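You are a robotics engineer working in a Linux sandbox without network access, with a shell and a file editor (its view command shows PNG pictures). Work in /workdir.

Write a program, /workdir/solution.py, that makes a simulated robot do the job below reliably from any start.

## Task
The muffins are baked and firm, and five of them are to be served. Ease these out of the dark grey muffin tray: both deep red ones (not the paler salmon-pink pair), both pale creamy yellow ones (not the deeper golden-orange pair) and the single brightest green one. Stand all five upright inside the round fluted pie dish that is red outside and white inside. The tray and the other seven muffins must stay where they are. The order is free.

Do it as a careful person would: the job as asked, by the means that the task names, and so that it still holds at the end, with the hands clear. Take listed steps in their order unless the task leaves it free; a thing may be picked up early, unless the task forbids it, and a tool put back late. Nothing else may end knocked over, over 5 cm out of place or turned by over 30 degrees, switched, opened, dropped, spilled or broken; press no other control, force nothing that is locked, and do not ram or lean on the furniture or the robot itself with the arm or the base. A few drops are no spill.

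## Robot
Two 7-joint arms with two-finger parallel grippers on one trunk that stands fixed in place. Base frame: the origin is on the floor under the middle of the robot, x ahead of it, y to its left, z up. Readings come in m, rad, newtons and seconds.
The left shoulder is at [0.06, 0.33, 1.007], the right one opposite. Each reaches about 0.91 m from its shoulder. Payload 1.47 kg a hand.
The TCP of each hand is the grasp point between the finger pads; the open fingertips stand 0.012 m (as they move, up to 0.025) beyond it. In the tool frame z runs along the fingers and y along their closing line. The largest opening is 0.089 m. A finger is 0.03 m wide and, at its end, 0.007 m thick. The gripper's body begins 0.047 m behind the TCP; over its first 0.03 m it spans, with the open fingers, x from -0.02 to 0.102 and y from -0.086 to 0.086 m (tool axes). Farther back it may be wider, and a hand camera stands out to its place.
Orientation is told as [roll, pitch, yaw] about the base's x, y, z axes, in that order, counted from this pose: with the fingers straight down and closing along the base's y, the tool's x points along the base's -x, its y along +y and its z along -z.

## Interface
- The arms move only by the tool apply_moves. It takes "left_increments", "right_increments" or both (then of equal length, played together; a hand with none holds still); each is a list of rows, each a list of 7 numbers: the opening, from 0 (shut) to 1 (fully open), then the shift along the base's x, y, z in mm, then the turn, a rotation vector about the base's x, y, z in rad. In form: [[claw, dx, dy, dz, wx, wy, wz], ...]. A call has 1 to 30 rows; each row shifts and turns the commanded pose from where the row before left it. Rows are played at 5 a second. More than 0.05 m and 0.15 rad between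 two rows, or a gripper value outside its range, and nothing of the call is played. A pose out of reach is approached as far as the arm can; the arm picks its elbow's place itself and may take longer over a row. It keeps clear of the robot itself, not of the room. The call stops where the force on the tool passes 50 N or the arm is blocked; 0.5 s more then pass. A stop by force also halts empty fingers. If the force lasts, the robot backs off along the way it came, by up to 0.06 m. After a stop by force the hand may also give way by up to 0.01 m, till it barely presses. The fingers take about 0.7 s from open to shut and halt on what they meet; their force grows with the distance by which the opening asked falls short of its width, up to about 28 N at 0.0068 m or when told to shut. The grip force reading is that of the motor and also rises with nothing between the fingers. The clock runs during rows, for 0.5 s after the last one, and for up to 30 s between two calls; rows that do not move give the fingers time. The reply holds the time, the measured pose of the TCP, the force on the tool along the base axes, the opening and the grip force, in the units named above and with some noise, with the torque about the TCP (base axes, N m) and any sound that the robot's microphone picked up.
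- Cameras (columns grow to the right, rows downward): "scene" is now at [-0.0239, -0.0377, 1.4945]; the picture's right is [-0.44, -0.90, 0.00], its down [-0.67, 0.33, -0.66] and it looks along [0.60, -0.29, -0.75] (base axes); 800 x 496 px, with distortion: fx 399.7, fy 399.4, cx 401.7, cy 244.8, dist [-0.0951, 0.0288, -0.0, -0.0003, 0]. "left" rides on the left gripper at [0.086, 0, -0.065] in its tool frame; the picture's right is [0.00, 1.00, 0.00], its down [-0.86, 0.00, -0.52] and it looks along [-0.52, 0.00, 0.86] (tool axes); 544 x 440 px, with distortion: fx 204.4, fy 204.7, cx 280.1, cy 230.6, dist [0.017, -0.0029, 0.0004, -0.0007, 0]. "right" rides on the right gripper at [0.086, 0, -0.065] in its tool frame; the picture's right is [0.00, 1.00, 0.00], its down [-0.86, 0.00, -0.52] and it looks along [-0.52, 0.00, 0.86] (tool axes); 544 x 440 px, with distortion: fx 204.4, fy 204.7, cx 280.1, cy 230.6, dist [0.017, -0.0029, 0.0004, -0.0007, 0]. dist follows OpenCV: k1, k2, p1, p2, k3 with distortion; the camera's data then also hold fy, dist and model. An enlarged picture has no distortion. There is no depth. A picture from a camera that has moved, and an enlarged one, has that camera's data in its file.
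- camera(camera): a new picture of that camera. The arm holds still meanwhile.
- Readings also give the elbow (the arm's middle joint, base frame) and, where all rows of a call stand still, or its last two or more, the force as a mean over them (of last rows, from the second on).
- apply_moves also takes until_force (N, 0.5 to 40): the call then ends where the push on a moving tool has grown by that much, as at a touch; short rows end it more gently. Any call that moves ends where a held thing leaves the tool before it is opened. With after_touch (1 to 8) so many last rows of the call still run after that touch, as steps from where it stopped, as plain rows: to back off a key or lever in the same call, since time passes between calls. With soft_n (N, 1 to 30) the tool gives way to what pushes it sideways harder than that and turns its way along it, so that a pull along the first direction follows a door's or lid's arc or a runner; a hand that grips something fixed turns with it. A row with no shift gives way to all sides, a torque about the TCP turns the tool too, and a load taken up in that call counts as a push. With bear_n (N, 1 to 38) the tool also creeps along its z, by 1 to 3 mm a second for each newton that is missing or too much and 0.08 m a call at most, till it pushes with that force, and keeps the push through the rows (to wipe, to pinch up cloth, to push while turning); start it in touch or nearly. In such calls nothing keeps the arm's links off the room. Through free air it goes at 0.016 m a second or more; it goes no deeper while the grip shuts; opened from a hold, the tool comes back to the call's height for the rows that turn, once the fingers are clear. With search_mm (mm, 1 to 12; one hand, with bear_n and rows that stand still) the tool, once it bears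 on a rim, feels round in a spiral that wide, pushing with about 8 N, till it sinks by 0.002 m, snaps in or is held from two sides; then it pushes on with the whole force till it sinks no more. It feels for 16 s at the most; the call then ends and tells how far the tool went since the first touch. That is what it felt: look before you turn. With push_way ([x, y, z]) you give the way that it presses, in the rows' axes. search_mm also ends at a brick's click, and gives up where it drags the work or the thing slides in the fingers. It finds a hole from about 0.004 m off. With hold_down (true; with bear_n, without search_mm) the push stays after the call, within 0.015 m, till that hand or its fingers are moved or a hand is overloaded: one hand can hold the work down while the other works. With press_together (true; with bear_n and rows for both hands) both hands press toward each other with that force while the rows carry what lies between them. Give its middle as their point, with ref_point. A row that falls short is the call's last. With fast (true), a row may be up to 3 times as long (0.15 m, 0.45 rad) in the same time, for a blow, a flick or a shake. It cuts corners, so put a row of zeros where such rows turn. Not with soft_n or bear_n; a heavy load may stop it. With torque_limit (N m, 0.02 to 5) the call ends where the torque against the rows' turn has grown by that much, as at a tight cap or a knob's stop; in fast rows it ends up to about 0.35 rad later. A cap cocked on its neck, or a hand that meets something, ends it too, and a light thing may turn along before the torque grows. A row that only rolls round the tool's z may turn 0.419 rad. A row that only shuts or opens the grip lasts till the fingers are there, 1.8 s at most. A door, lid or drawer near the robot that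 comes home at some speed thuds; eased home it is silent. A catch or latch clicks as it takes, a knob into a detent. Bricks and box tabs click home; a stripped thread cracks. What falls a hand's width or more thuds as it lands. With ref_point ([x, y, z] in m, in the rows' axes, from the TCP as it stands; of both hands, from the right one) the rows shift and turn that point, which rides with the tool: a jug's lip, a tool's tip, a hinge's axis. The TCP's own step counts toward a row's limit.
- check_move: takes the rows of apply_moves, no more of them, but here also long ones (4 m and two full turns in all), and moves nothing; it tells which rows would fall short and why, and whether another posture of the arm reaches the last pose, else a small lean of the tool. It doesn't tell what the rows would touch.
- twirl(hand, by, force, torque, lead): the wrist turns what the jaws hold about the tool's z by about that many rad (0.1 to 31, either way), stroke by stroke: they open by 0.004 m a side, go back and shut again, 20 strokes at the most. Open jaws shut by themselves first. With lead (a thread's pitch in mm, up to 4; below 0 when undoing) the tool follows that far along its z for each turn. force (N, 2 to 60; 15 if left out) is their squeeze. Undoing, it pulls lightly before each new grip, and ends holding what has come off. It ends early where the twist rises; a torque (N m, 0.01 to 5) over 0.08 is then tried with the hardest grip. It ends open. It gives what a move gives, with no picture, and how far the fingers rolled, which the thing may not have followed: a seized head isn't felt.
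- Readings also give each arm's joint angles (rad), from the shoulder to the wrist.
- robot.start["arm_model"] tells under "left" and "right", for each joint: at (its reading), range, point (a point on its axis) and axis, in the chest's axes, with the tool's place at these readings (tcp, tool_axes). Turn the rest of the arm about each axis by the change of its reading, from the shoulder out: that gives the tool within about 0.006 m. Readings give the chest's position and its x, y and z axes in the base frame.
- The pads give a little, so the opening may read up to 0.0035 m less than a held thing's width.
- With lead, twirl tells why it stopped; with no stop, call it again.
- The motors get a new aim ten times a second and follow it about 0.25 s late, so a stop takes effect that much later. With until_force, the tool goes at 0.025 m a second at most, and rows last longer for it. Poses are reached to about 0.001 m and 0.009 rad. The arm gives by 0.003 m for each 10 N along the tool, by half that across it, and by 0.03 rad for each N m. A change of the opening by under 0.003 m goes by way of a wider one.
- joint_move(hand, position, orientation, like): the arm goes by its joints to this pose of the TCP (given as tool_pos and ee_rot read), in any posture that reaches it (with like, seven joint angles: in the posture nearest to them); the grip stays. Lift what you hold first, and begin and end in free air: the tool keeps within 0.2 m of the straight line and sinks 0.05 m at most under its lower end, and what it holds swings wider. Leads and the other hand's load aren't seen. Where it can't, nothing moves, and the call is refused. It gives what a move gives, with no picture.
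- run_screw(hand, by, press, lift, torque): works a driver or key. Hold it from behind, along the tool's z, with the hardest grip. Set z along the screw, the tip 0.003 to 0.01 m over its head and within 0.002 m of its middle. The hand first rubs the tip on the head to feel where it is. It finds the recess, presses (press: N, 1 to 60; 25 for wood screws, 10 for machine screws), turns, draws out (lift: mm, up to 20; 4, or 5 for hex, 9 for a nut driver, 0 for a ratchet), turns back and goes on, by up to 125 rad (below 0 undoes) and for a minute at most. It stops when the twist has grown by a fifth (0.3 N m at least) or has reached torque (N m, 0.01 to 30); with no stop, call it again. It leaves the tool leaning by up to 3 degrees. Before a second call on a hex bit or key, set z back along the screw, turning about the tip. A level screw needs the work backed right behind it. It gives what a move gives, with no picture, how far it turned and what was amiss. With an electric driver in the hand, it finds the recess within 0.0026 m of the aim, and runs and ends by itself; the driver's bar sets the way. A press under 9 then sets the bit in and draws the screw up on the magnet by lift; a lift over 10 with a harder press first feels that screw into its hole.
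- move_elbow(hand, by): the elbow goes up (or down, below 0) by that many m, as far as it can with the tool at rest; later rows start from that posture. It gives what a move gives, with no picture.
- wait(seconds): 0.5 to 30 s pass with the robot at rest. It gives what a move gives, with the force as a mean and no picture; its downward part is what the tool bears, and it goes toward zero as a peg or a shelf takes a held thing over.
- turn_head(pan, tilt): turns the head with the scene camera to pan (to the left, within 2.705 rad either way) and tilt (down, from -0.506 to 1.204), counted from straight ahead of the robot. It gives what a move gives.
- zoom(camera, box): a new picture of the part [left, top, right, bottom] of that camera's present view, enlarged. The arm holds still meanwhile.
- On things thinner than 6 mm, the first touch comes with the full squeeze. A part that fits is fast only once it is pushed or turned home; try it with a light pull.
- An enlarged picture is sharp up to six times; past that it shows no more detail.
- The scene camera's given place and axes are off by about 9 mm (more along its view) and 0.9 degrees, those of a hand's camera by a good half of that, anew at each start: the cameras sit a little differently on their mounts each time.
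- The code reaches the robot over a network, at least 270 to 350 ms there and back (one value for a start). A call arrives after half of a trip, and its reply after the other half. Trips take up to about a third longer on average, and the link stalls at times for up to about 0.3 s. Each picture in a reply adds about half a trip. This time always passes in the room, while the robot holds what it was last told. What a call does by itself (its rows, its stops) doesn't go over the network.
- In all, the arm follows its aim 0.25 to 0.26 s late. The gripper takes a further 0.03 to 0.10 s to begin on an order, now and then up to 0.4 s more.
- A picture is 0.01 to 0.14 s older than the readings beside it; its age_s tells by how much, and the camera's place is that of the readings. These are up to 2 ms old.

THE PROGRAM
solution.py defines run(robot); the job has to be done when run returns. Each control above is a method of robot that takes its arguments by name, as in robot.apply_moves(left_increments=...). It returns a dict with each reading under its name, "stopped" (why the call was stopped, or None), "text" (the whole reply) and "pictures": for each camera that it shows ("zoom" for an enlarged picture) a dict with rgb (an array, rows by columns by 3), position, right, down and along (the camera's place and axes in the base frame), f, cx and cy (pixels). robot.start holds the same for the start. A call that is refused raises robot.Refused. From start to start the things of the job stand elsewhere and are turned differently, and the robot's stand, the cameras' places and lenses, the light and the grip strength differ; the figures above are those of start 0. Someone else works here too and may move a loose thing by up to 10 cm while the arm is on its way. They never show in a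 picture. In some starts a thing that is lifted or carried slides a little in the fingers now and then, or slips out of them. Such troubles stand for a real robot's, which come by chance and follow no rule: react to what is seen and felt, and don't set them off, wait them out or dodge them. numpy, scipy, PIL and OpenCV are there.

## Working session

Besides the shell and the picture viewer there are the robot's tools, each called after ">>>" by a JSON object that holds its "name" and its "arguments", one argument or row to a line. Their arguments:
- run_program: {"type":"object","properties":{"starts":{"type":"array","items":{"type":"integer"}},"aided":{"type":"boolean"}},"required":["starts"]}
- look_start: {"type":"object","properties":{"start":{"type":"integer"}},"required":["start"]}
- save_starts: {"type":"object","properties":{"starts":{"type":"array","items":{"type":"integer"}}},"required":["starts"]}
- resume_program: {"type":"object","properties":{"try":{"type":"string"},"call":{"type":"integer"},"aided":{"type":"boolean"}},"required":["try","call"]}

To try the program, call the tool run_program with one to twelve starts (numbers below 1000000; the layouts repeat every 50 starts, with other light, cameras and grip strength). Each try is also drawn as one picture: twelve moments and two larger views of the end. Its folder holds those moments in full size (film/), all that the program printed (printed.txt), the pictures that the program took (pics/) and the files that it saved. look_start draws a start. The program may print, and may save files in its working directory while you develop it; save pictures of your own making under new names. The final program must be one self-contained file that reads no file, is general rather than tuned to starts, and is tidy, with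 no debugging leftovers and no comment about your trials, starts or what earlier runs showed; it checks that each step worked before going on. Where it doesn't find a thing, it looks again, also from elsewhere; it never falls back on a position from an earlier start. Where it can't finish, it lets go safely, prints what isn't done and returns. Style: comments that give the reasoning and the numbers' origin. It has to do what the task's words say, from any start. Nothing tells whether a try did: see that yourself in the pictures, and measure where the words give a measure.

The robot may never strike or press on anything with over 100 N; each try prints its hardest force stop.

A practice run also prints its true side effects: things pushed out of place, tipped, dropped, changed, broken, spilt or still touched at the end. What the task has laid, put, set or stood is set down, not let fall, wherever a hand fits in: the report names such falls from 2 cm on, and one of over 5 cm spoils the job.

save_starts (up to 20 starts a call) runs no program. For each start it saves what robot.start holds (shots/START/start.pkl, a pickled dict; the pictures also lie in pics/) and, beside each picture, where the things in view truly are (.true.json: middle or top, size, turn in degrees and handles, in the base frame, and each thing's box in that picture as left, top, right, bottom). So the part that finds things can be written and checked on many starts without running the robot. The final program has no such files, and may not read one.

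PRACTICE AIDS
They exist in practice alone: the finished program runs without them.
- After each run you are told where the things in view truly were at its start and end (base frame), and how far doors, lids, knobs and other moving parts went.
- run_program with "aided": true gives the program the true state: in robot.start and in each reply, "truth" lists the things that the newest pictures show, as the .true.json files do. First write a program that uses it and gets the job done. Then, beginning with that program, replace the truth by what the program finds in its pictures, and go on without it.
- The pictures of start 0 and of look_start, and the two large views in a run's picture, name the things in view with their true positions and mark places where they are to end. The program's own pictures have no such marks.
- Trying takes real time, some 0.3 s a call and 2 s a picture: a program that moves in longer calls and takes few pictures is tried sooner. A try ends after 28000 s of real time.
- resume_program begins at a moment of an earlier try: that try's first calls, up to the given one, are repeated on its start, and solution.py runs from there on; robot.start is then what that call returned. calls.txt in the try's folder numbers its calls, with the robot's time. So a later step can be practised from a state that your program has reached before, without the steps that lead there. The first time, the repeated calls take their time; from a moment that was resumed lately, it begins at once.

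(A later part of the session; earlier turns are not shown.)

View /workdir/dev/m.png

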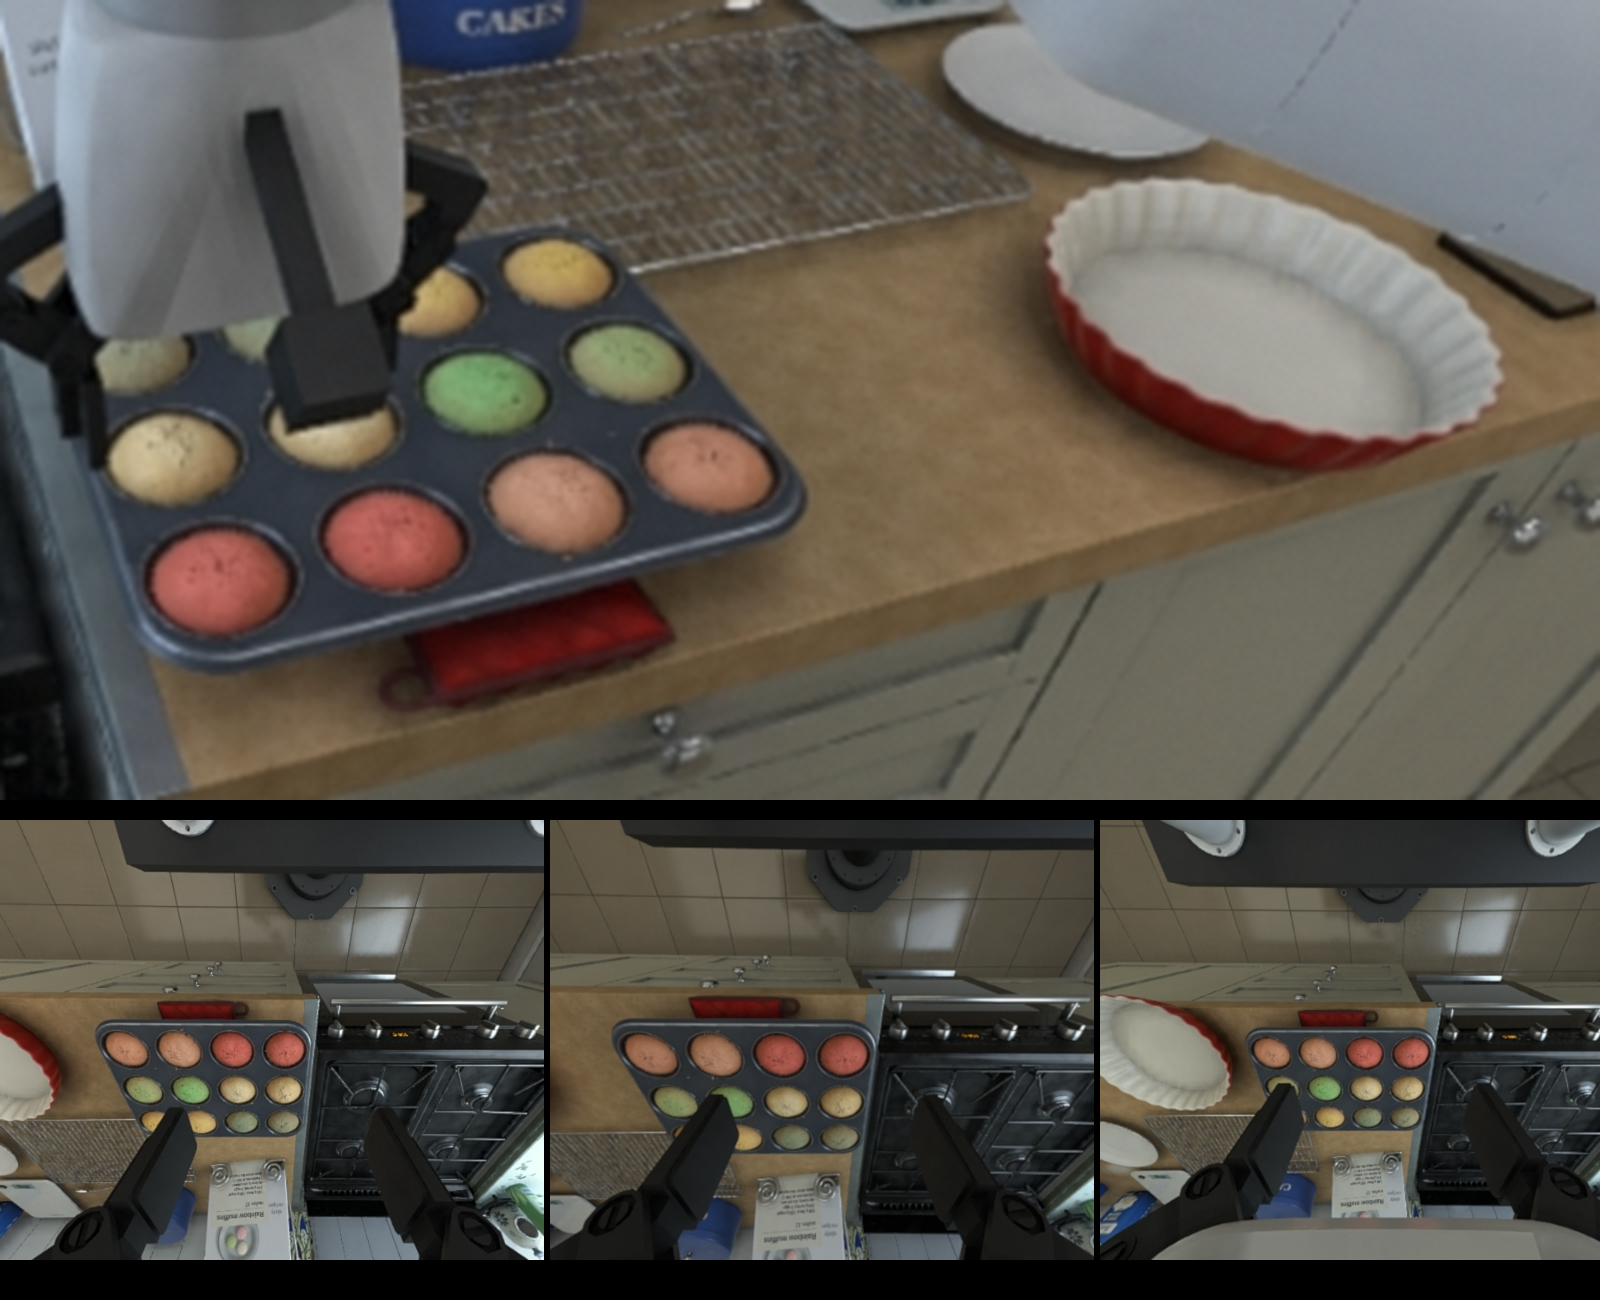

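```bash
cd /workdir; cat > dev/lib.py <<'E'
import numpy as np, cv2, pickle
from scipy.spatial.transform import Rotation as Rot
R0=np.diag([-1.,1.,-1.])
def rpy2R(rpy): return Rot.from_euler('xyz',rpy).as_matrix()@R0
def ori(yaw=0,pitch=0,roll=0): return rpy2R([roll,pitch,yaw])
class Arm:
    def __init__(s,robot,hand='right'):
        s.r=robot; s.h=hand; s.last=robot.start; s.claw=min(1,s.last[hand+'_opening']/0.0886); s.sync()
    def sync(s):
        s.p=s.pos.copy(); s.R=s.rot.copy()
    @property
    def pos(s): return np.array(s.last[s.h+'_tool_pos'])
    @property
    def rot(s): return rpy2R(s.last[s.h+'_ee_rot'])
    @property
    def force(s): return np.array(s.last[s.h+'_wrist_force'])
    @property
    def opening(s): return s.last[s.h+'_opening']
    def show(s,tag=''):
        l=s.last;h=s.h
        print(tag,'t',l['clock'],'pos',l[h+'_tool_pos'],'rot',l[h+'_ee_rot'],'F',l[h+'_wrist_force'],'T',l[h+'_ft_torque'],'open',l[h+'_opening'],'gf',l[h+'_gripper_force'],'stop',l['stopped'],list(l.get('pictures',{})))
    def rows(s,rows,**k):
        s.last=s.r.apply_moves(**{s.h+'_increments':[[float(x) for x in r] for r in rows]},**k); s.claw=rows[-1][0]; return s.last
    def go(s,p=None,R=None,claw=None,step=0.04,astep=0.14,still=0,**k):
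        s.sync()
        p=s.p if p is None else np.array(p,float); R=s.R if R is None else R
        claw=s.claw if claw is None else claw
        d=p-s.p; w=Rot.from_matrix(R@s.R.T).as_rotvec()
        n=max(1,int(np.ceil(max(np.linalg.norm(d)/step,np.linalg.norm(w)/astep))))
        rows=[[claw,*(d/n*1000),*(w/n)]]*n+[[claw,0,0,0,0,0,0]]*still
        while rows:
            s.rows(rows[:30],**k); rows=rows[30:]
            if s.last['stopped']: break
        return s.last
    def grip(s,claw,n=2,**k): return s.rows([[claw,0,0,0,0,0,0]]*n,**k)
def things(rep,name): return [t for t in rep['truth'] if t['name']==name] if isinstance(rep['truth'],list) else None
def save(name,o): pickle.dump(o,open(name+'.pkl','wb'))
E
cat > dev/e1.py <<'E'
def run(robot):
    print(type(robot.start['truth']), str(robot.start['truth'])[:300])
    a=Arm(robot)
    m=np.array([0.436,-0.204,0.988])
    r=a.go([0.436,-0.25,1.12],ori(0)); a.show('above'); print(r['text']); print(r.keys())
    r=robot.camera(camera='right'); print(r['text'])
    a.go([0.436,-0.204,1.05],ori(0)); a.show('low')
    r=robot.camera(camera='right')
    r=robot.zoom(camera='right',box=[200,130,360,290]); print(r['text'])
    a.grip(0.75,4); a.show('0.75')
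    r=robot.camera(camera='right')
    a.grip(0.0,5); a.show('0')
    r=robot.camera(camera='right')
    a.grip(1,5); a.show('1')
    a.go([0.436,-0.204,1.1],ori(0)); 
    # from the side, over the cooker
    print(robot.check_move(right_increments=[[1,-50,100,0,0,0,0]])['text'])
    a.go([0.35,-0.204,1.10],ori(0,-0.2));a.show('side')
    a.go([0.35,-0.204,1.02],ori(0,-0.2));a.show('side')
    r=robot.camera(camera='right')
    r=robot.zoom(camera='right',box=[200,200,360,360])
    a.go([0.35,-0.204,1.12],ori(0,0));a.show('side')
E
cat dev/lib.py dev/e1.py > solution.py
```

```text
(no output)
```

>>> {"name": "run_program", "arguments": {
  "starts": [0],
  "aided": true
}}

```text
start 0: the program ran to its end; ended at 19 s after 17 calls; force stops 0; side effects: none; picture: runs/003_start0/film.png
truly, at the start (base frame, m): bright green muffin middle [0.519, -0.372, 0.989]; pie dish top [0.477, -0.697, 0.947], turned 4.0 degrees; yellow muffin middle [0.519, -0.288, 0.989]; yellow muffin middle [0.519, -0.205, 0.989]; red muffin middle [0.436, -0.288, 0.989]; red muffin middle [0.436, -0.204, 0.988]; pink muffin middle [0.436, -0.372, 0.989]; muffin tin middle [0.519, -0.33, 0.982], turned -90.0 degrees; olive green muffin middle [0.603, -0.205, 0.989]; oven glove middle [0.519, -0.329, 0.954], turned 0.0 degrees; olive green muffin middle [0.603, -0.288, 0.989]; pink muffin middle [0.435, -0.454, 0.987]; orange muffin middle [0.603, -0.372, 0.989]; cooker front right knob middle [0.477, -0.075, 0.825], turned to 0.0 degrees (shut 0.0, open 160.0); pale green muffin middle [0.519, -0.455, 0.988]; cooker back right knob middle [0.477, 0.015, 0.825], turned to 0.0 degrees (shut 0.0, open 160.0)
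truly, at the end (base frame, m): bright green muffin middle [0.519, -0.372, 0.989]; pie dish top [0.477, -0.697, 0.947], turned 4.0 degrees; yellow muffin middle [0.519, -0.288, 0.989]; yellow muffin middle [0.519, -0.205, 0.989]; red muffin middle [0.436, -0.288, 0.989]; red muffin middle [0.436, -0.204, 0.988]; pink muffin middle [0.436, -0.372, 0.989]; muffin tin middle [0.519, -0.33, 0.982], turned -90.0 degrees; oven glove middle [0.519, -0.329, 0.954], turned 0.0 degrees; olive green muffin middle [0.603, -0.205, 0.989]; pink muffin middle [0.435, -0.454, 0.987]; olive green muffin middle [0.603, -0.288, 0.989]; pale green muffin middle [0.519, -0.455, 0.988]; orange muffin middle [0.603, -0.372, 0.989]; cooker front right knob middle [0.477, -0.075, 0.825], turned to 0.0 degrees (shut 0.0, open 160.0); orange muffin middle [0.603, -0.455, 0.989]
truly, parts that move: cooker front right knob turns from 0 (shut) to 160 (open) degrees: 0 at the start, 0 to 0 on the way, 0 at the end; cooker back right knob turns from 0 (shut) to 160 (open) degrees: 0 at the start, 0 to 0 on the way, 0 at the end
ize': [0.158, 0.158], 'yaw': 4.0}, {'name': 'yellow muf
above t 1.6 pos [0.4364, -0.2494, 1.1211] rot [0.002, 0.002, 0.0] F [0.5, 0.6, -0.2] T [0.01, 0.0, 0.0] open 0.0888 gf 0.1 stop None []
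clock: 1.6
left_tool_pos: [0.3621, 0.1494, 1.227]
left_ee_rot: [0.0, 0.0, 0.0]
left_wrist_force: [0.1, -0.7, -0.8]
left_ft_torque: [-0.04, 0.0, 0.0]
left_opening: 0.0886
left_gripper_force: 0.0
left_joint angles: [0.806, -0.288, -0.197, 1.566, -0.059, 1.859, -2.541]
left_elbow: [0.0424, 0.3631, 1.3026]
right_tool_pos: [0.4364, -0.2494, 1.1211]
right_ee_rot: [0.002, 0.002, 0.0]
right_wrist_force: [0.5, 0.6, -0.2]
right_ft_torque: [0.01, 0.0, 0.0]
right_opening: 0.0888
right_gripper_force: 0.1
right_joint angles: [1.035, -0.394, -0.641, 1.897, -0.23, 1.569, -2.71]
right_elbow: [0.0498, -0.4074, 1.2928]
right joints allow a turn about the tool's z of: [5.934, -1.222]
chest position: [0.0001, 0.0001, 1.007]
chest axes: [[1.0, 0.0, 0.0], [0.0, 1.0, -0.0001], [0.0, 0.0001, 1.0]]
head pan, tilt: [-0.45, 0.848]
dict_keys(['stopped', 'text', 'clock', 'left_tool_pos', 'left_ee_rot', 'left_wrist_force', 'left_ft_torque', 'left_opening', 'left_gripper_force', 'left_joint angles', 'left_elbow', 'right_tool_pos', 'right_ee_rot', 'right_wrist_force', 'right_ft_torque', 'right_opening', 'right_gripper_force', 'right_joint angles', 'right_elbow', "right joints allow a turn about the tool's z of", 'chest position', 'chest axes', 'head pan, tilt', 'truth', 'pictures'])
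taken
low t 3.5 pos [0.4359, -0.2048, 1.0487] rot [-0.002, 0.002, -0.002] F [-0.3, -0.4, 0.2] T [0.04, -0.01, 0.01] open 0.0888 gf 0.0 stop None []
2.77 times; it has an f, cx and cy of its own
0.75 t 6.5 pos [0.4355, -0.2049, 1.0492] rot [0.0, 0.0, 0.0] F [0.0, 0.1, 0.2] T [-0.02, -0.03, 0.01] open 0.0669 gf 0.1 stop None []
0 t 9.4 pos [0.4355, -0.2049, 1.0492] rot [0.0, 0.0, 0.0] F [-0.2, -0.4, -0.5] T [0.0, -0.04, -0.01] open 0.0 gf 21.8 stop None []
1 t 12.3 pos [0.4355, -0.2049, 1.0492] rot [0.0, 0.0, 0.0] F [-0.3, -0.4, 0.3] T [0.02, 0.04, 0.03] open 0.0889 gf 0.0 stop None []
every row is in reach
side t 15.3 pos [0.3503, -0.2047, 1.1008] rot [-0.004, -0.21, -0.002] F [0.1, 0.0, 1.3] T [0.01, -0.05, 0.02] open 0.0889 gf 0.1 stop None []
side t 16.7 pos [0.3494, -0.2043, 1.0208] rot [0.002, -0.197, -0.002] F [-0.2, -0.1, -0.2] T [-0.01, 0.0, 0.01] open 0.0889 gf 0.0 stop None []
side t 19.1 pos [0.3487, -0.2044, 1.1201] rot [0.003, 0.003, 0.0] F [0.6, -1.6, 0.0] T [0.01, 0.02, 0.03] open 0.0889 gf 0.1 stop None []
```

```bash
cd /workdir; ls runs/003_start0 runs/003_start0/pics; cat runs/003_start0/calls.txt; cat > dev/mont.py <<'E'
import sys
from PIL import Image
fs=sys.argv[3:]; nc=int(sys.argv[1]); sc=float(sys.argv[2])
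ims=[Image.open(f).convert('RGB') for f in fs]
ims=[i.resize((int(i.width*sc),int(i.height*sc)),Image.LANCZOS) for i in ims]
w=max(i.width for i in ims);h=max(i.height for i in ims)
W=Image.new('RGB',(w*nc,h*((len(ims)+nc-1)//nc)))
for k,i in enumerate(ims): W.paste(i,((k%nc)*w,(k//nc)*h))
W.save('/workdir/dev/m.png'); print(W.size)
E
python3 dev/mont.py 3 1 $(ls runs/003_start0/pics/*.png | grep -v 000_)
```

```text
runs/003_start0:
calls.txt
film
film.png
pics
printed.txt
solution.py

runs/003_start0/pics:
000_left.json
000_left.png
000_right.json
000_right.png
000_scene.json
000_scene.png
002_right.json
002_right.png
004_right.json
004_right.png
005_zoom.json
005_zoom.png
008_right.json
008_right.png
010_right.json
010_right.png
017_right.json
017_right.png
018_zoom.json
018_zoom.png
1 1.6 s apply_moves
2 1.9 s camera
3 3.5 s apply_moves
4 3.8 s camera
5 4.3 s zoom
6 6.5 s apply_moves
7 6.8 s camera
8 9.4 s apply_moves
9 9.8 s camera
10 12.3 s apply_moves
11 13.6 s apply_moves
12 13.9 s check_move
13 15.3 s apply_moves
14 16.7 s apply_moves
15 17.0 s camera
16 17.5 s zoom
17 19.1 s apply_moves
(1632, 1326)
```

View /workdir/dev/m.png

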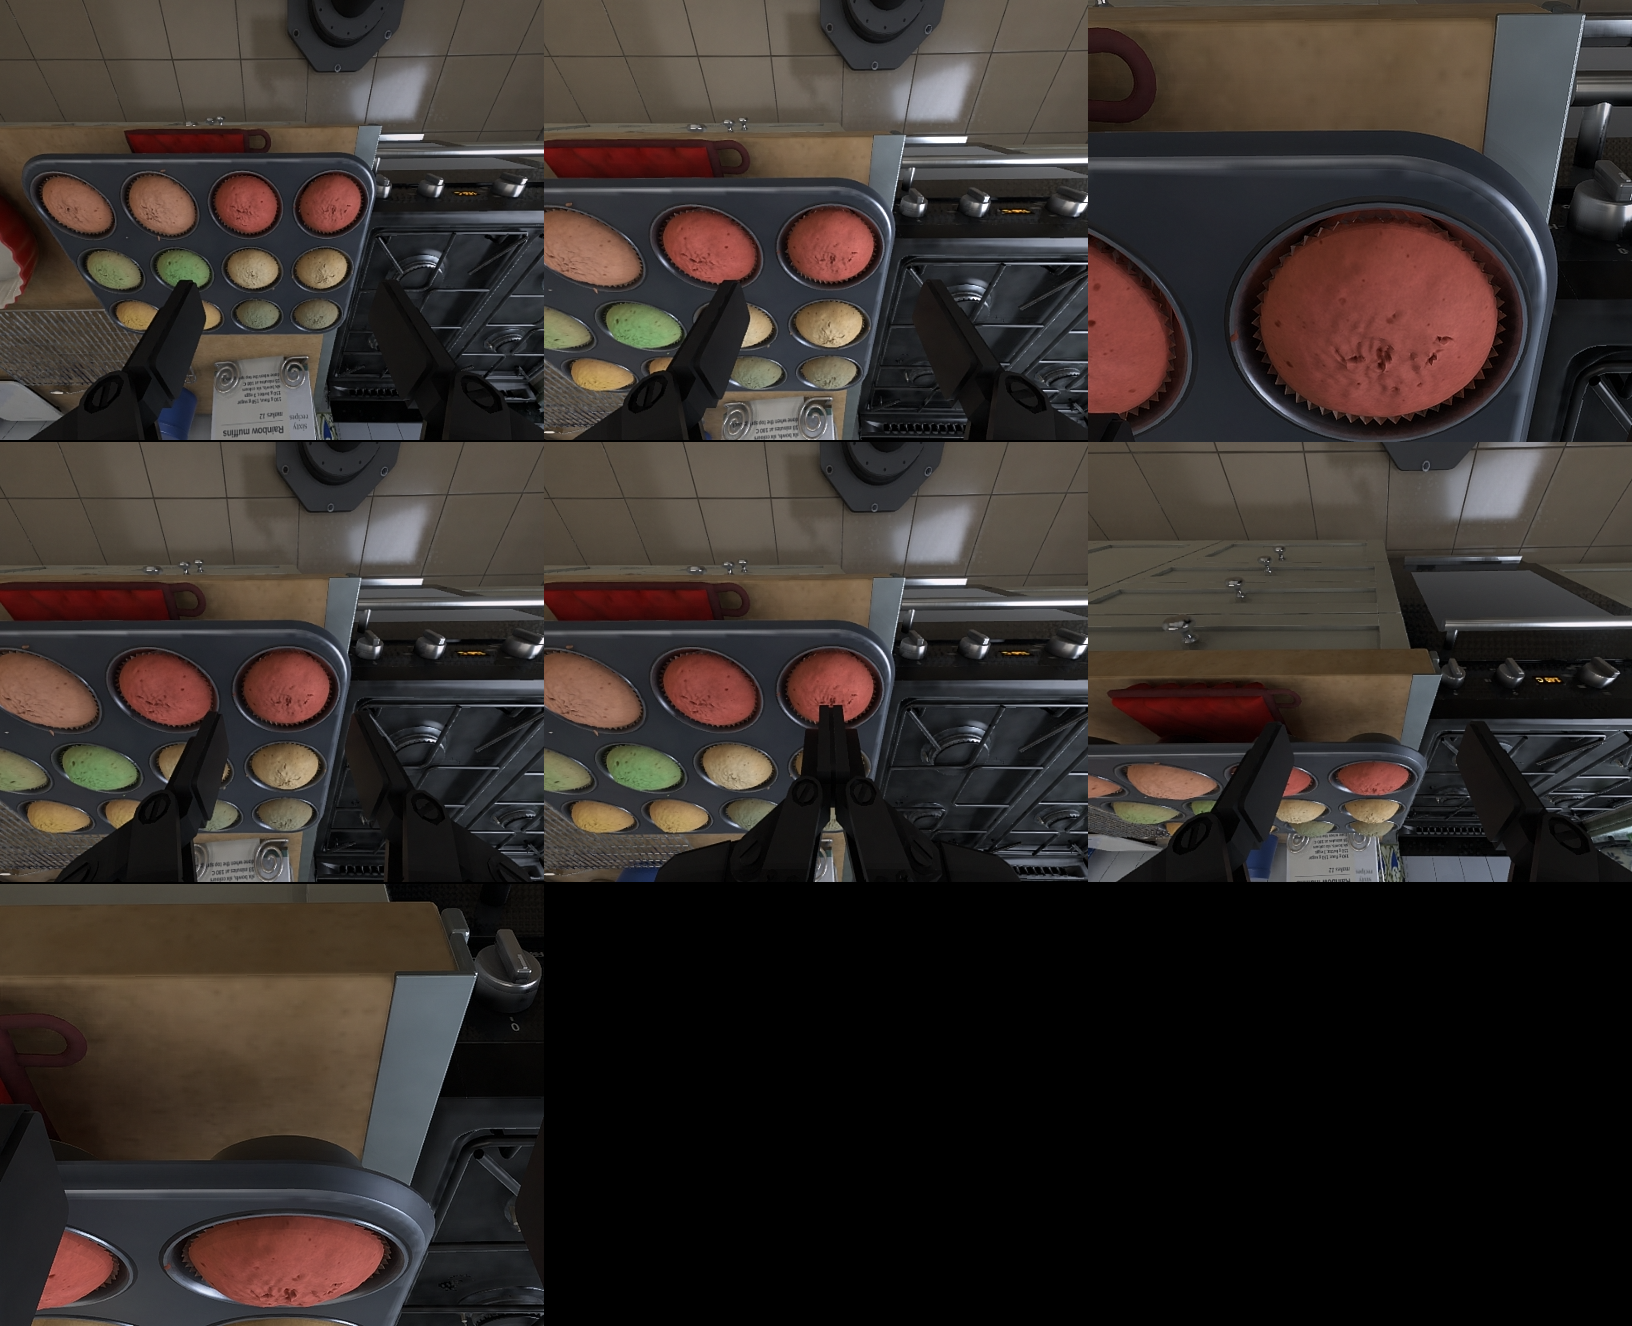

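```bash
cd /workdir; cat > dev/e2.py <<'E'
def touch(a,depth=0.03,f=2.5,step=1.0):
    n=int(depth*1000/step)
    while n>0:
        k=min(n,30); n-=k
        r=a.rows([[a.claw,0,0,-step,0,0,0]]*k,until_force=f)
        if r['stopped']: break
    r=a.grip(a.claw,3); a.show('  touch')
def run(robot):
    a=Arm(robot)
    a.go([0.45,-0.63,1.15],ori(0))
    a.go([0.45,-0.63,0.98],ori(0))
    for c in [1,0.9,0.8,0.75,0.7,0.65,0.6,0.5,0]:
        a.go([0.45,-0.63,0.975],ori(0),claw=c,still=3)
        print(c)
        touch(a)
    a.go([0.45,-0.63,1.1],ori(0))
    a.go([0.4775,-0.33,1.1],ori(0))
    a.go([0.4775,-0.33,1.035],ori(0))
    print('flat'); touch(a)
    a.go([0.4775,-0.33,1.05],ori(0))
    a.go([0.519,-0.288,1.045],ori(0))
    print('yellow top'); touch(a)
    a.go([0.519,-0.288,1.05],ori(0),claw=1,still=3)
    a.go([0.519,-0.288,1.03],ori(np.pi/4),claw=0.85,still=3)
    print('flat diag'); touch(a)
    r=robot.camera(camera='right')
    r=robot.zoom(camera='right',box=[150,170,410,380])
    a.go([0.519,-0.288,1.1],ori(0),claw=0.85,still=3)
E
cat dev/lib.py dev/e2.py > solution.py
```

```text
(no output)
```

>>> {"name": "run_program", "arguments": {
  "starts": [7],
  "aided": true
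}}

```text
start 7: the program ran to its end; ended at 105 s after 45 calls; force stops 0; side effects: none; picture: runs/004_start7/film.png
truly, at the start (base frame, m): bright green muffin middle [0.519, -0.372, 0.989]; pie dish top [0.472, -0.892, 0.947], turned 92.0 degrees; yellow muffin middle [0.519, -0.288, 0.989]; yellow muffin middle [0.519, -0.205, 0.989]; red muffin middle [0.436, -0.288, 0.989]; red muffin middle [0.436, -0.204, 0.988]; pink muffin middle [0.436, -0.372, 0.989]; muffin tin middle [0.519, -0.33, 0.982], turned -90.0 degrees; olive green muffin middle [0.603, -0.205, 0.989]; oven glove middle [0.519, -0.329, 0.954], turned 0.0 degrees; olive green muffin middle [0.603, -0.288, 0.989]; pink muffin middle [0.435, -0.454, 0.987]; cooker oven dial middle [0.477, 0.15, 0.825], turned to 0.0 degrees (shut 0.0, open 260.0); cooker back right knob middle [0.477, 0.015, 0.825], turned to 0.0 degrees (shut 0.0, open 160.0); orange muffin middle [0.603, -0.372, 0.989]; pale green muffin middle [0.519, -0.455, 0.988]
truly, at the end (base frame, m): bright green muffin middle [0.519, -0.372, 0.989]; yellow muffin middle [0.519, -0.288, 0.989]; yellow muffin middle [0.519, -0.205, 0.989]; red muffin middle [0.436, -0.288, 0.989]; red muffin middle [0.435, -0.204, 0.988]; muffin tin middle [0.519, -0.33, 0.982], turned -90.0 degrees; olive green muffin middle [0.603, -0.288, 0.989]; oven glove middle [0.519, -0.329, 0.954], turned 0.0 degrees; orange muffin middle [0.603, -0.372, 0.989]; pink muffin middle [0.436, -0.372, 0.989]; olive green muffin middle [0.603, -0.204, 0.989]; pale green muffin middle [0.519, -0.455, 0.988]; orange muffin middle [0.603, -0.455, 0.989]; pink muffin middle [0.435, -0.454, 0.987]; cooker front right knob middle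 [0.477, -0.075, 0.825], turned to 0.0 degrees (shut 0.0, open 160.0); cooker oven dial middle [0.477, 0.15, 0.825], turned to 0.0 degrees (shut 0.0, open 260.0)
truly, parts that move: cooker oven dial turns from 0 (shut) to 260 (open) degrees: 0 at the start, 0 to 0 on the way, 0 at the end; cooker back right knob turns from 0 (shut) to 160 (open) degrees: 0 at the start, 0 to 0 on the way, 0 at the end; top drawer slides from 0 (shut) to 615 (open) mm: 0 at the start, 0 to 0 on the way, 0 at the end; cooker front right knob turns from 0 (shut) to 160 (open) degrees: 0 at the start, 0 to 0 on the way, 0 at the end
1
  touch t 13.6 pos [0.4504, -0.6315, 0.9524] rot [-0.003, 0.002, 0.004] F [0.0, -0.1, 1.0] T [0.02, -0.01, 0.01] open 0.0888 gf 0.0 stop None []
0.9
  touch t 22.0 pos [0.4497, -0.63, 0.9559] rot [0.004, -0.002, 0.002] F [-0.7, 0.5, 1.1] T [-0.04, 0.01, 0.01] open 0.0801 gf 0.1 stop None []
0.8
  touch t 29.9 pos [0.4497, -0.6301, 0.9585] rot [0.003, -0.002, -0.007] F [-1.5, -0.3, 0.6] T [-0.04, 0.0, 0.02] open 0.071 gf 0.3 stop None []
0.75
  touch t 37.6 pos [0.4506, -0.6303, 0.9596] rot [-0.004, 0.002, 0.002] F [-0.4, -0.6, 0.7] T [0.03, -0.03, 0.0] open 0.0671 gf 0.1 stop None []
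0.7
  touch t 44.9 pos [0.4498, -0.6291, 0.9607] rot [0.005, -0.002, 0.001] F [-1.2, -0.2, 0.2] T [-0.02, 0.02, -0.02] open 0.0619 gf 0.1 stop None []
0.65
  touch t 52.3 pos [0.4503, -0.6306, 0.9616] rot [-0.003, 0.002, 0.002] F [-0.1, 0.1, -0.2] T [0.0, 0.0, 0.0] open 0.0581 gf 0.1 stop None []
0.6
  touch t 59.1 pos [0.45, -0.6301, 0.9625] rot [-0.003, 0.002, 0.002] F [0.0, 0.0, -0.5] T [0.0, 0.01, -0.01] open 0.0532 gf 0.2 stop None []
0.5
  touch t 65.5 pos [0.4495, -0.6298, 0.9636] rot [0.002, 0.0, -0.004] F [-1.5, 0.3, 0.8] T [-0.02, -0.02, -0.02] open 0.0443 gf 0.0 stop None []
0
  touch t 72.2 pos [0.4499, -0.6303, 0.9643] rot [0.002, 0.0, 0.004] F [-0.1, -0.4, -0.1] T [-0.03, -0.01, 0.01] open 0.0001 gf 21.2 stop None []
flat
  touch t 83.1 pos [0.4773, -0.3324, 1.0214] rot [0.0, 0.003, 0.001] F [-0.2, 0.0, -0.8] T [-0.01, 0.01, -0.02] open 0.0001 gf 21.4 stop None []
yellow top
  touch t 91.4 pos [0.5199, -0.2869, 1.029] rot [-0.003, -0.004, 0.002] F [1.1, 1.3, 0.9] T [0.03, 0.01, -0.02] open 0.0001 gf 21.8 stop None []
flat diag
  touch t 101.6 pos [0.5193, -0.2888, 1.0141] rot [0.004, 0.0, 0.78] F [0.4, 0.0, -0.1] T [-0.03, -0.03, -0.01] open 0.0759 gf 0.3 stop None []
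```

```bash
cd /workdir; d=$(ls -d runs/* | tail -1); cat $d/printed.txt; python3 dev/mont.py 2 1.5 $(ls $d/pics/*.png | grep -v 000_)
```

```text
1
  touch t 13.6 pos [0.4504, -0.6315, 0.9524] rot [-0.003, 0.002, 0.004] F [0.0, -0.1, 1.0] T [0.02, -0.01, 0.01] open 0.0888 gf 0.0 stop None []
0.9
  touch t 22.0 pos [0.4497, -0.63, 0.9559] rot [0.004, -0.002, 0.002] F [-0.7, 0.5, 1.1] T [-0.04, 0.01, 0.01] open 0.0801 gf 0.1 stop None []
0.8
  touch t 29.9 pos [0.4497, -0.6301, 0.9585] rot [0.003, -0.002, -0.007] F [-1.5, -0.3, 0.6] T [-0.04, 0.0, 0.02] open 0.071 gf 0.3 stop None []
0.75
  touch t 37.6 pos [0.4506, -0.6303, 0.9596] rot [-0.004, 0.002, 0.002] F [-0.4, -0.6, 0.7] T [0.03, -0.03, 0.0] open 0.0671 gf 0.1 stop None []
0.7
  touch t 44.9 pos [0.4498, -0.6291, 0.9607] rot [0.005, -0.002, 0.001] F [-1.2, -0.2, 0.2] T [-0.02, 0.02, -0.02] open 0.0619 gf 0.1 stop None []
0.65
  touch t 52.3 pos [0.4503, -0.6306, 0.9616] rot [-0.003, 0.002, 0.002] F [-0.1, 0.1, -0.2] T [0.0, 0.0, 0.0] open 0.0581 gf 0.1 stop None []
0.6
  touch t 59.1 pos [0.45, -0.6301, 0.9625] rot [-0.003, 0.002, 0.002] F [0.0, 0.0, -0.5] T [0.0, 0.01, -0.01] open 0.0532 gf 0.2 stop None []
0.5
  touch t 65.5 pos [0.4495, -0.6298, 0.9636] rot [0.002, 0.0, -0.004] F [-1.5, 0.3, 0.8] T [-0.02, -0.02, -0.02] open 0.0443 gf 0.0 stop None []
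0
  touch t 72.2 pos [0.4499, -0.6303, 0.9643] rot [0.002, 0.0, 0.004] F [-0.1, -0.4, -0.1] T [-0.03, -0.01, 0.01] open 0.0001 gf 21.2 stop None []
flat
  touch t 83.1 pos [0.4773, -0.3324, 1.0214] rot [0.0, 0.003, 0.001] F [-0.2, 0.0, -0.8] T [-0.01, 0.01, -0.02] open 0.0001 gf 21.4 stop None []
yellow top
  touch t 91.4 pos [0.5199, -0.2869, 1.029] rot [-0.003, -0.004, 0.002] F [1.1, 1.3, 0.9] T [0.03, 0.01, -0.02] open 0.0001 gf 21.8 stop None []
flat diag
  touch t 101.6 pos [0.5193, -0.2888, 1.0141] rot [0.004, 0.0, 0.78] F [0.4, 0.0, -0.1] T [-0.03, -0.03, -0.01] open 0.0759 gf 0.3 stop None []
(1632, 663)
```

View /workdir/dev/m.png

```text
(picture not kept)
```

```bash
cd /workdir; cat >> dev/lib.py <<'E'
def reach(o): return np.interp(o,[0,0.0443,0.0532,0.0581,0.0619,0.0671,0.071,0.0801,0.0888],[.0243,.0236,.0225,.0216,.0207,.0196,.0185,.0159,.0124])
def touch(a,depth=0.03,f=2.5,step=1.0):
    n=int(depth*1000/step)
    while n>0:
        k=min(n,30); n-=k
        r=a.rows([[a.claw,0,0,-step,0,0,0]]*k,until_force=f)
        if r['stopped']: break
    a.show('  touch')
def tr(rep,key='muffin'):
    return [(t['name'],t.get('centre',t.get('top')),t.get('top_z'),t.get('tilt')) for t in rep['truth'] if key in t['name']]
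def near(rep,p):
    L=[t for t in rep['truth'] if t['name'].endswith('muffin')]
    t=min(L,key=lambda t:np.linalg.norm(np.array(t['centre'])[:2]-np.array(p)[:2])); return {k:v for k,v in t.items() if k!='box'}
E
cat > dev/e3.py <<'E'
def run(robot):
    a=Arm(robot)
    for (x,y),short in [((0.519,-0.288),0.003),((0.436,-0.288),0.010),((0.519,-0.372),0.0055)]:
        R=ori(np.pi/4)
        a.go([x,y,1.1],R,claw=0.78)
        a.go([x,y,1.025],R,still=2); a.go([x,y,1.022],R,still=2); a.show('over')
        touch(a,0.012)
        z0=a.pos[2]-reach(a.opening); print('flat',z0)
        o=a.opening
        for o2 in np.arange(0.065,0.058-short-1e-5,-0.0035):
            a.go([x,y,z0+reach(max(o2,0.056))+0.0002],R,claw=o2/0.0888,still=2); a.show('close %.4f'%o2)
        r=robot.camera(camera='right'); print(near(r,(x,y)))
        a.rows([[a.claw,0,0,2,0,0,0]]*5+[[a.claw,0,0,0,0,0,0]]*2); a.show('lift 10')
        r=robot.camera(camera='right'); print(near(r,(x,y)))
        a.rows([[a.claw,0,0,6,0,0,0]]*5+[[a.claw,0,0,0,0,0,0]]*2); a.show('lift 40')
        r=robot.camera(camera='right'); print(near(r,(x,y)))
        a.rows([[a.claw,0,0,-4,0,0,0]]*9+[[a.claw,0,0,0,0,0,0]]*2); a.show('down')
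        a.grip(0.78,3)
        a.go([x,y,1.1],R)
E
cat dev/lib.py dev/e3.py > solution.py
```

```text
(no output)
```

>>> {"name": "run_program", "arguments": {
  "starts": [7],
  "aided": true
}}

```text
start 7: the program ran to its end; ended at 78 s after 48 calls; force stops 0; side effects: none; picture: runs/005_start7/film.png
truly, at the start (base frame, m): bright green muffin middle [0.519, -0.372, 0.989]; pie dish top [0.472, -0.892, 0.947], turned 92.0 degrees; yellow muffin middle [0.519, -0.288, 0.989]; yellow muffin middle [0.519, -0.205, 0.989]; red muffin middle [0.436, -0.288, 0.989]; red muffin middle [0.436, -0.204, 0.988]; pink muffin middle [0.436, -0.372, 0.989]; muffin tin middle [0.519, -0.33, 0.982], turned -90.0 degrees; olive green muffin middle [0.603, -0.205, 0.989]; oven glove middle [0.519, -0.329, 0.954], turned 0.0 degrees; olive green muffin middle [0.603, -0.288, 0.989]; pink muffin middle [0.435, -0.454, 0.987]; cooker oven dial middle [0.477, 0.15, 0.825], turned to 0.0 degrees (shut 0.0, open 260.0); cooker back right knob middle [0.477, 0.015, 0.825], turned to 0.0 degrees (shut 0.0, open 160.0); orange muffin middle [0.603, -0.372, 0.989]; pale green muffin middle [0.519, -0.455, 0.988]
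truly, at the end (base frame, m): bright green muffin middle [0.54, -0.352, 0.989]; pie dish top [0.472, -0.892, 0.947], turned 92.0 degrees; yellow muffin middle [0.532, -0.269, 0.989]; yellow muffin middle [0.525, -0.186, 0.989]; red muffin middle [0.449, -0.276, 0.989]; red muffin middle [0.443, -0.192, 0.988]; pink muffin middle [0.458, -0.36, 0.989]; muffin tin middle [0.537, -0.31, 0.982], turned -84.0 degrees; pale green muffin middle [0.55, -0.438, 0.988]; pink muffin middle [0.468, -0.443, 0.987]; oven glove middle [0.519, -0.328, 0.954], turned 0.0 degrees; orange muffin middle [0.627, -0.344, 0.989]; orange muffin middle [0.637, -0.427, 0.989]; olive green muffin middle [0.62, -0.26, 0.989]; olive green muffin middle [0.611, -0.176, 0.989]; top drawer middle [0.68, -0.452, 0.803], slid to 0.0 (shut 0.0, open 0.615)
truly, parts that move: cooker oven dial turns from 0 (shut) to 260 (open) degrees: 0 at the start, 0 to 0 on the way, 0 at the end; cooker back right knob turns from 0 (shut) to 160 (open) degrees: 0 at the start, 0 to 0 on the way, 0 at the end; cooker front right knob turns from 0 (shut) to 160 (open) degrees: 0 at the start, 0 to 0 on the way, 0 at the end; top drawer slides from 0 (shut) to 615 (open) mm: 0 at the start, 0 to 0 on the way, 0 at the end
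.03, -0.02, 0.0] open 0.0504 gf 0.1 stop None []
{'name': 'red muffin', 'centre': [0.436, -0.288, 0.989], 'corners': [[0.467, -0.283, 0.995], [0.433, -0.258, 0.995], [0.407, -0.291, 0.995], [0.439, -0.317, 0.995]], 'top_z': 1.006}
down t 48.6 pos [0.4357, -0.2874, 1.0224] rot [0.0, 0.0, 0.789] F [-0.4, 0.5, 0.4] T [-0.02, 0.01, -0.01] open 0.0504 gf 0.0 stop None []
over t 55.7 pos [0.517, -0.3683, 1.0571] rot [-0.024, -0.005, 0.789] F [-0.2, -0.3, -0.7] T [-0.03, 0.0, 0.0] open 0.0693 gf 0.1 stop stopped in row 2 (right hand): the arm was blocked (forearm on something outside); the commanded pose is now the measured one []
  touch t 59.0 pos [0.5173, -0.3672, 1.0505] rot [-0.033, -0.007, 0.79] F [0.7, -0.4, 0.0] T [0.01, 0.03, -0.02] open 0.0693 gf 0.1 stop stopped in row 12 (right hand): the arm was blocked (forearm on something outside); the commanded pose is now the measured one []
flat 1.0315205128205127
close 0.0650 t 60.6 pos [0.5178, -0.3712, 1.05] rot [0.007, 0.0, 0.783] F [0.4, 0.3, 0.7] T [0.01, 0.01, -0.01] open 0.0652 gf 0.0 stop None []
close 0.0615 t 62.1 pos [0.5178, -0.3712, 1.05] rot [0.007, 0.0, 0.783] F [-0.5, -0.3, 0.8] T [0.0, 0.01, -0.03] open 0.0613 gf 0.2 stop None []
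close 0.0580 t 63.8 pos [0.5175, -0.3725, 1.0518] rot [0.005, 0.002, 0.777] F [0.3, 0.0, 0.1] T [0.04, 0.05, -0.03] open 0.0584 gf 0.0 stop None []
close 0.0545 t 65.3 pos [0.5175, -0.3725, 1.0518] rot [0.005, 0.002, 0.777] F [0.2, 0.4, 0.0] T [0.01, 0.02, 0.02] open 0.0545 gf 0.0 stop None []
{'name': 'bright green muffin', 'centre': [0.54, -0.353, 0.989], 'corners': [[0.569, -0.352, 0.996], [0.537, -0.323, 0.996], [0.511, -0.353, 0.996], [0.541, -0.381, 0.996]], 'top_z': 1.007}
lift 10 t 68.1 pos [0.5179, -0.3714, 1.0612] rot [0.005, 0.002, 0.777] F [0.1, 0.4, -0.5] T [0.02, 0.0, 0.0] open 0.0545 gf 0.1 stop None []
{'name': 'bright green muffin', 'centre': [0.54, -0.353, 0.989], 'corners': [[0.569, -0.352, 0.996], [0.537, -0.323, 0.996], [0.511, -0.353, 0.996], [0.541, -0.381, 0.996]], 'top_z': 1.007}
lift 40 t 71.1 pos [0.518, -0.3706, 1.0907] rot [0.005, 0.0, 0.777] F [0.3, -0.6, 0.5] T [0.01, -0.01, 0.01] open 0.0545 gf 0.1 stop None []
{'name': 'bright green muffin', 'centre': [0.54, -0.353, 0.989], 'corners': [[0.569, -0.352, 0.996], [0.537, -0.323, 0.996], [0.511, -0.353, 0.996], [0.541, -0.381, 0.996]], 'top_z': 1.007}
down t 74.7 pos [0.5184, -0.3716, 1.0562] rot [0.005, 0.002, 0.778] F [-0.8, 0.0, -0.9] T [0.0, 0.01, -0.02] open 0.0545 gf 0.0 stop None []
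```

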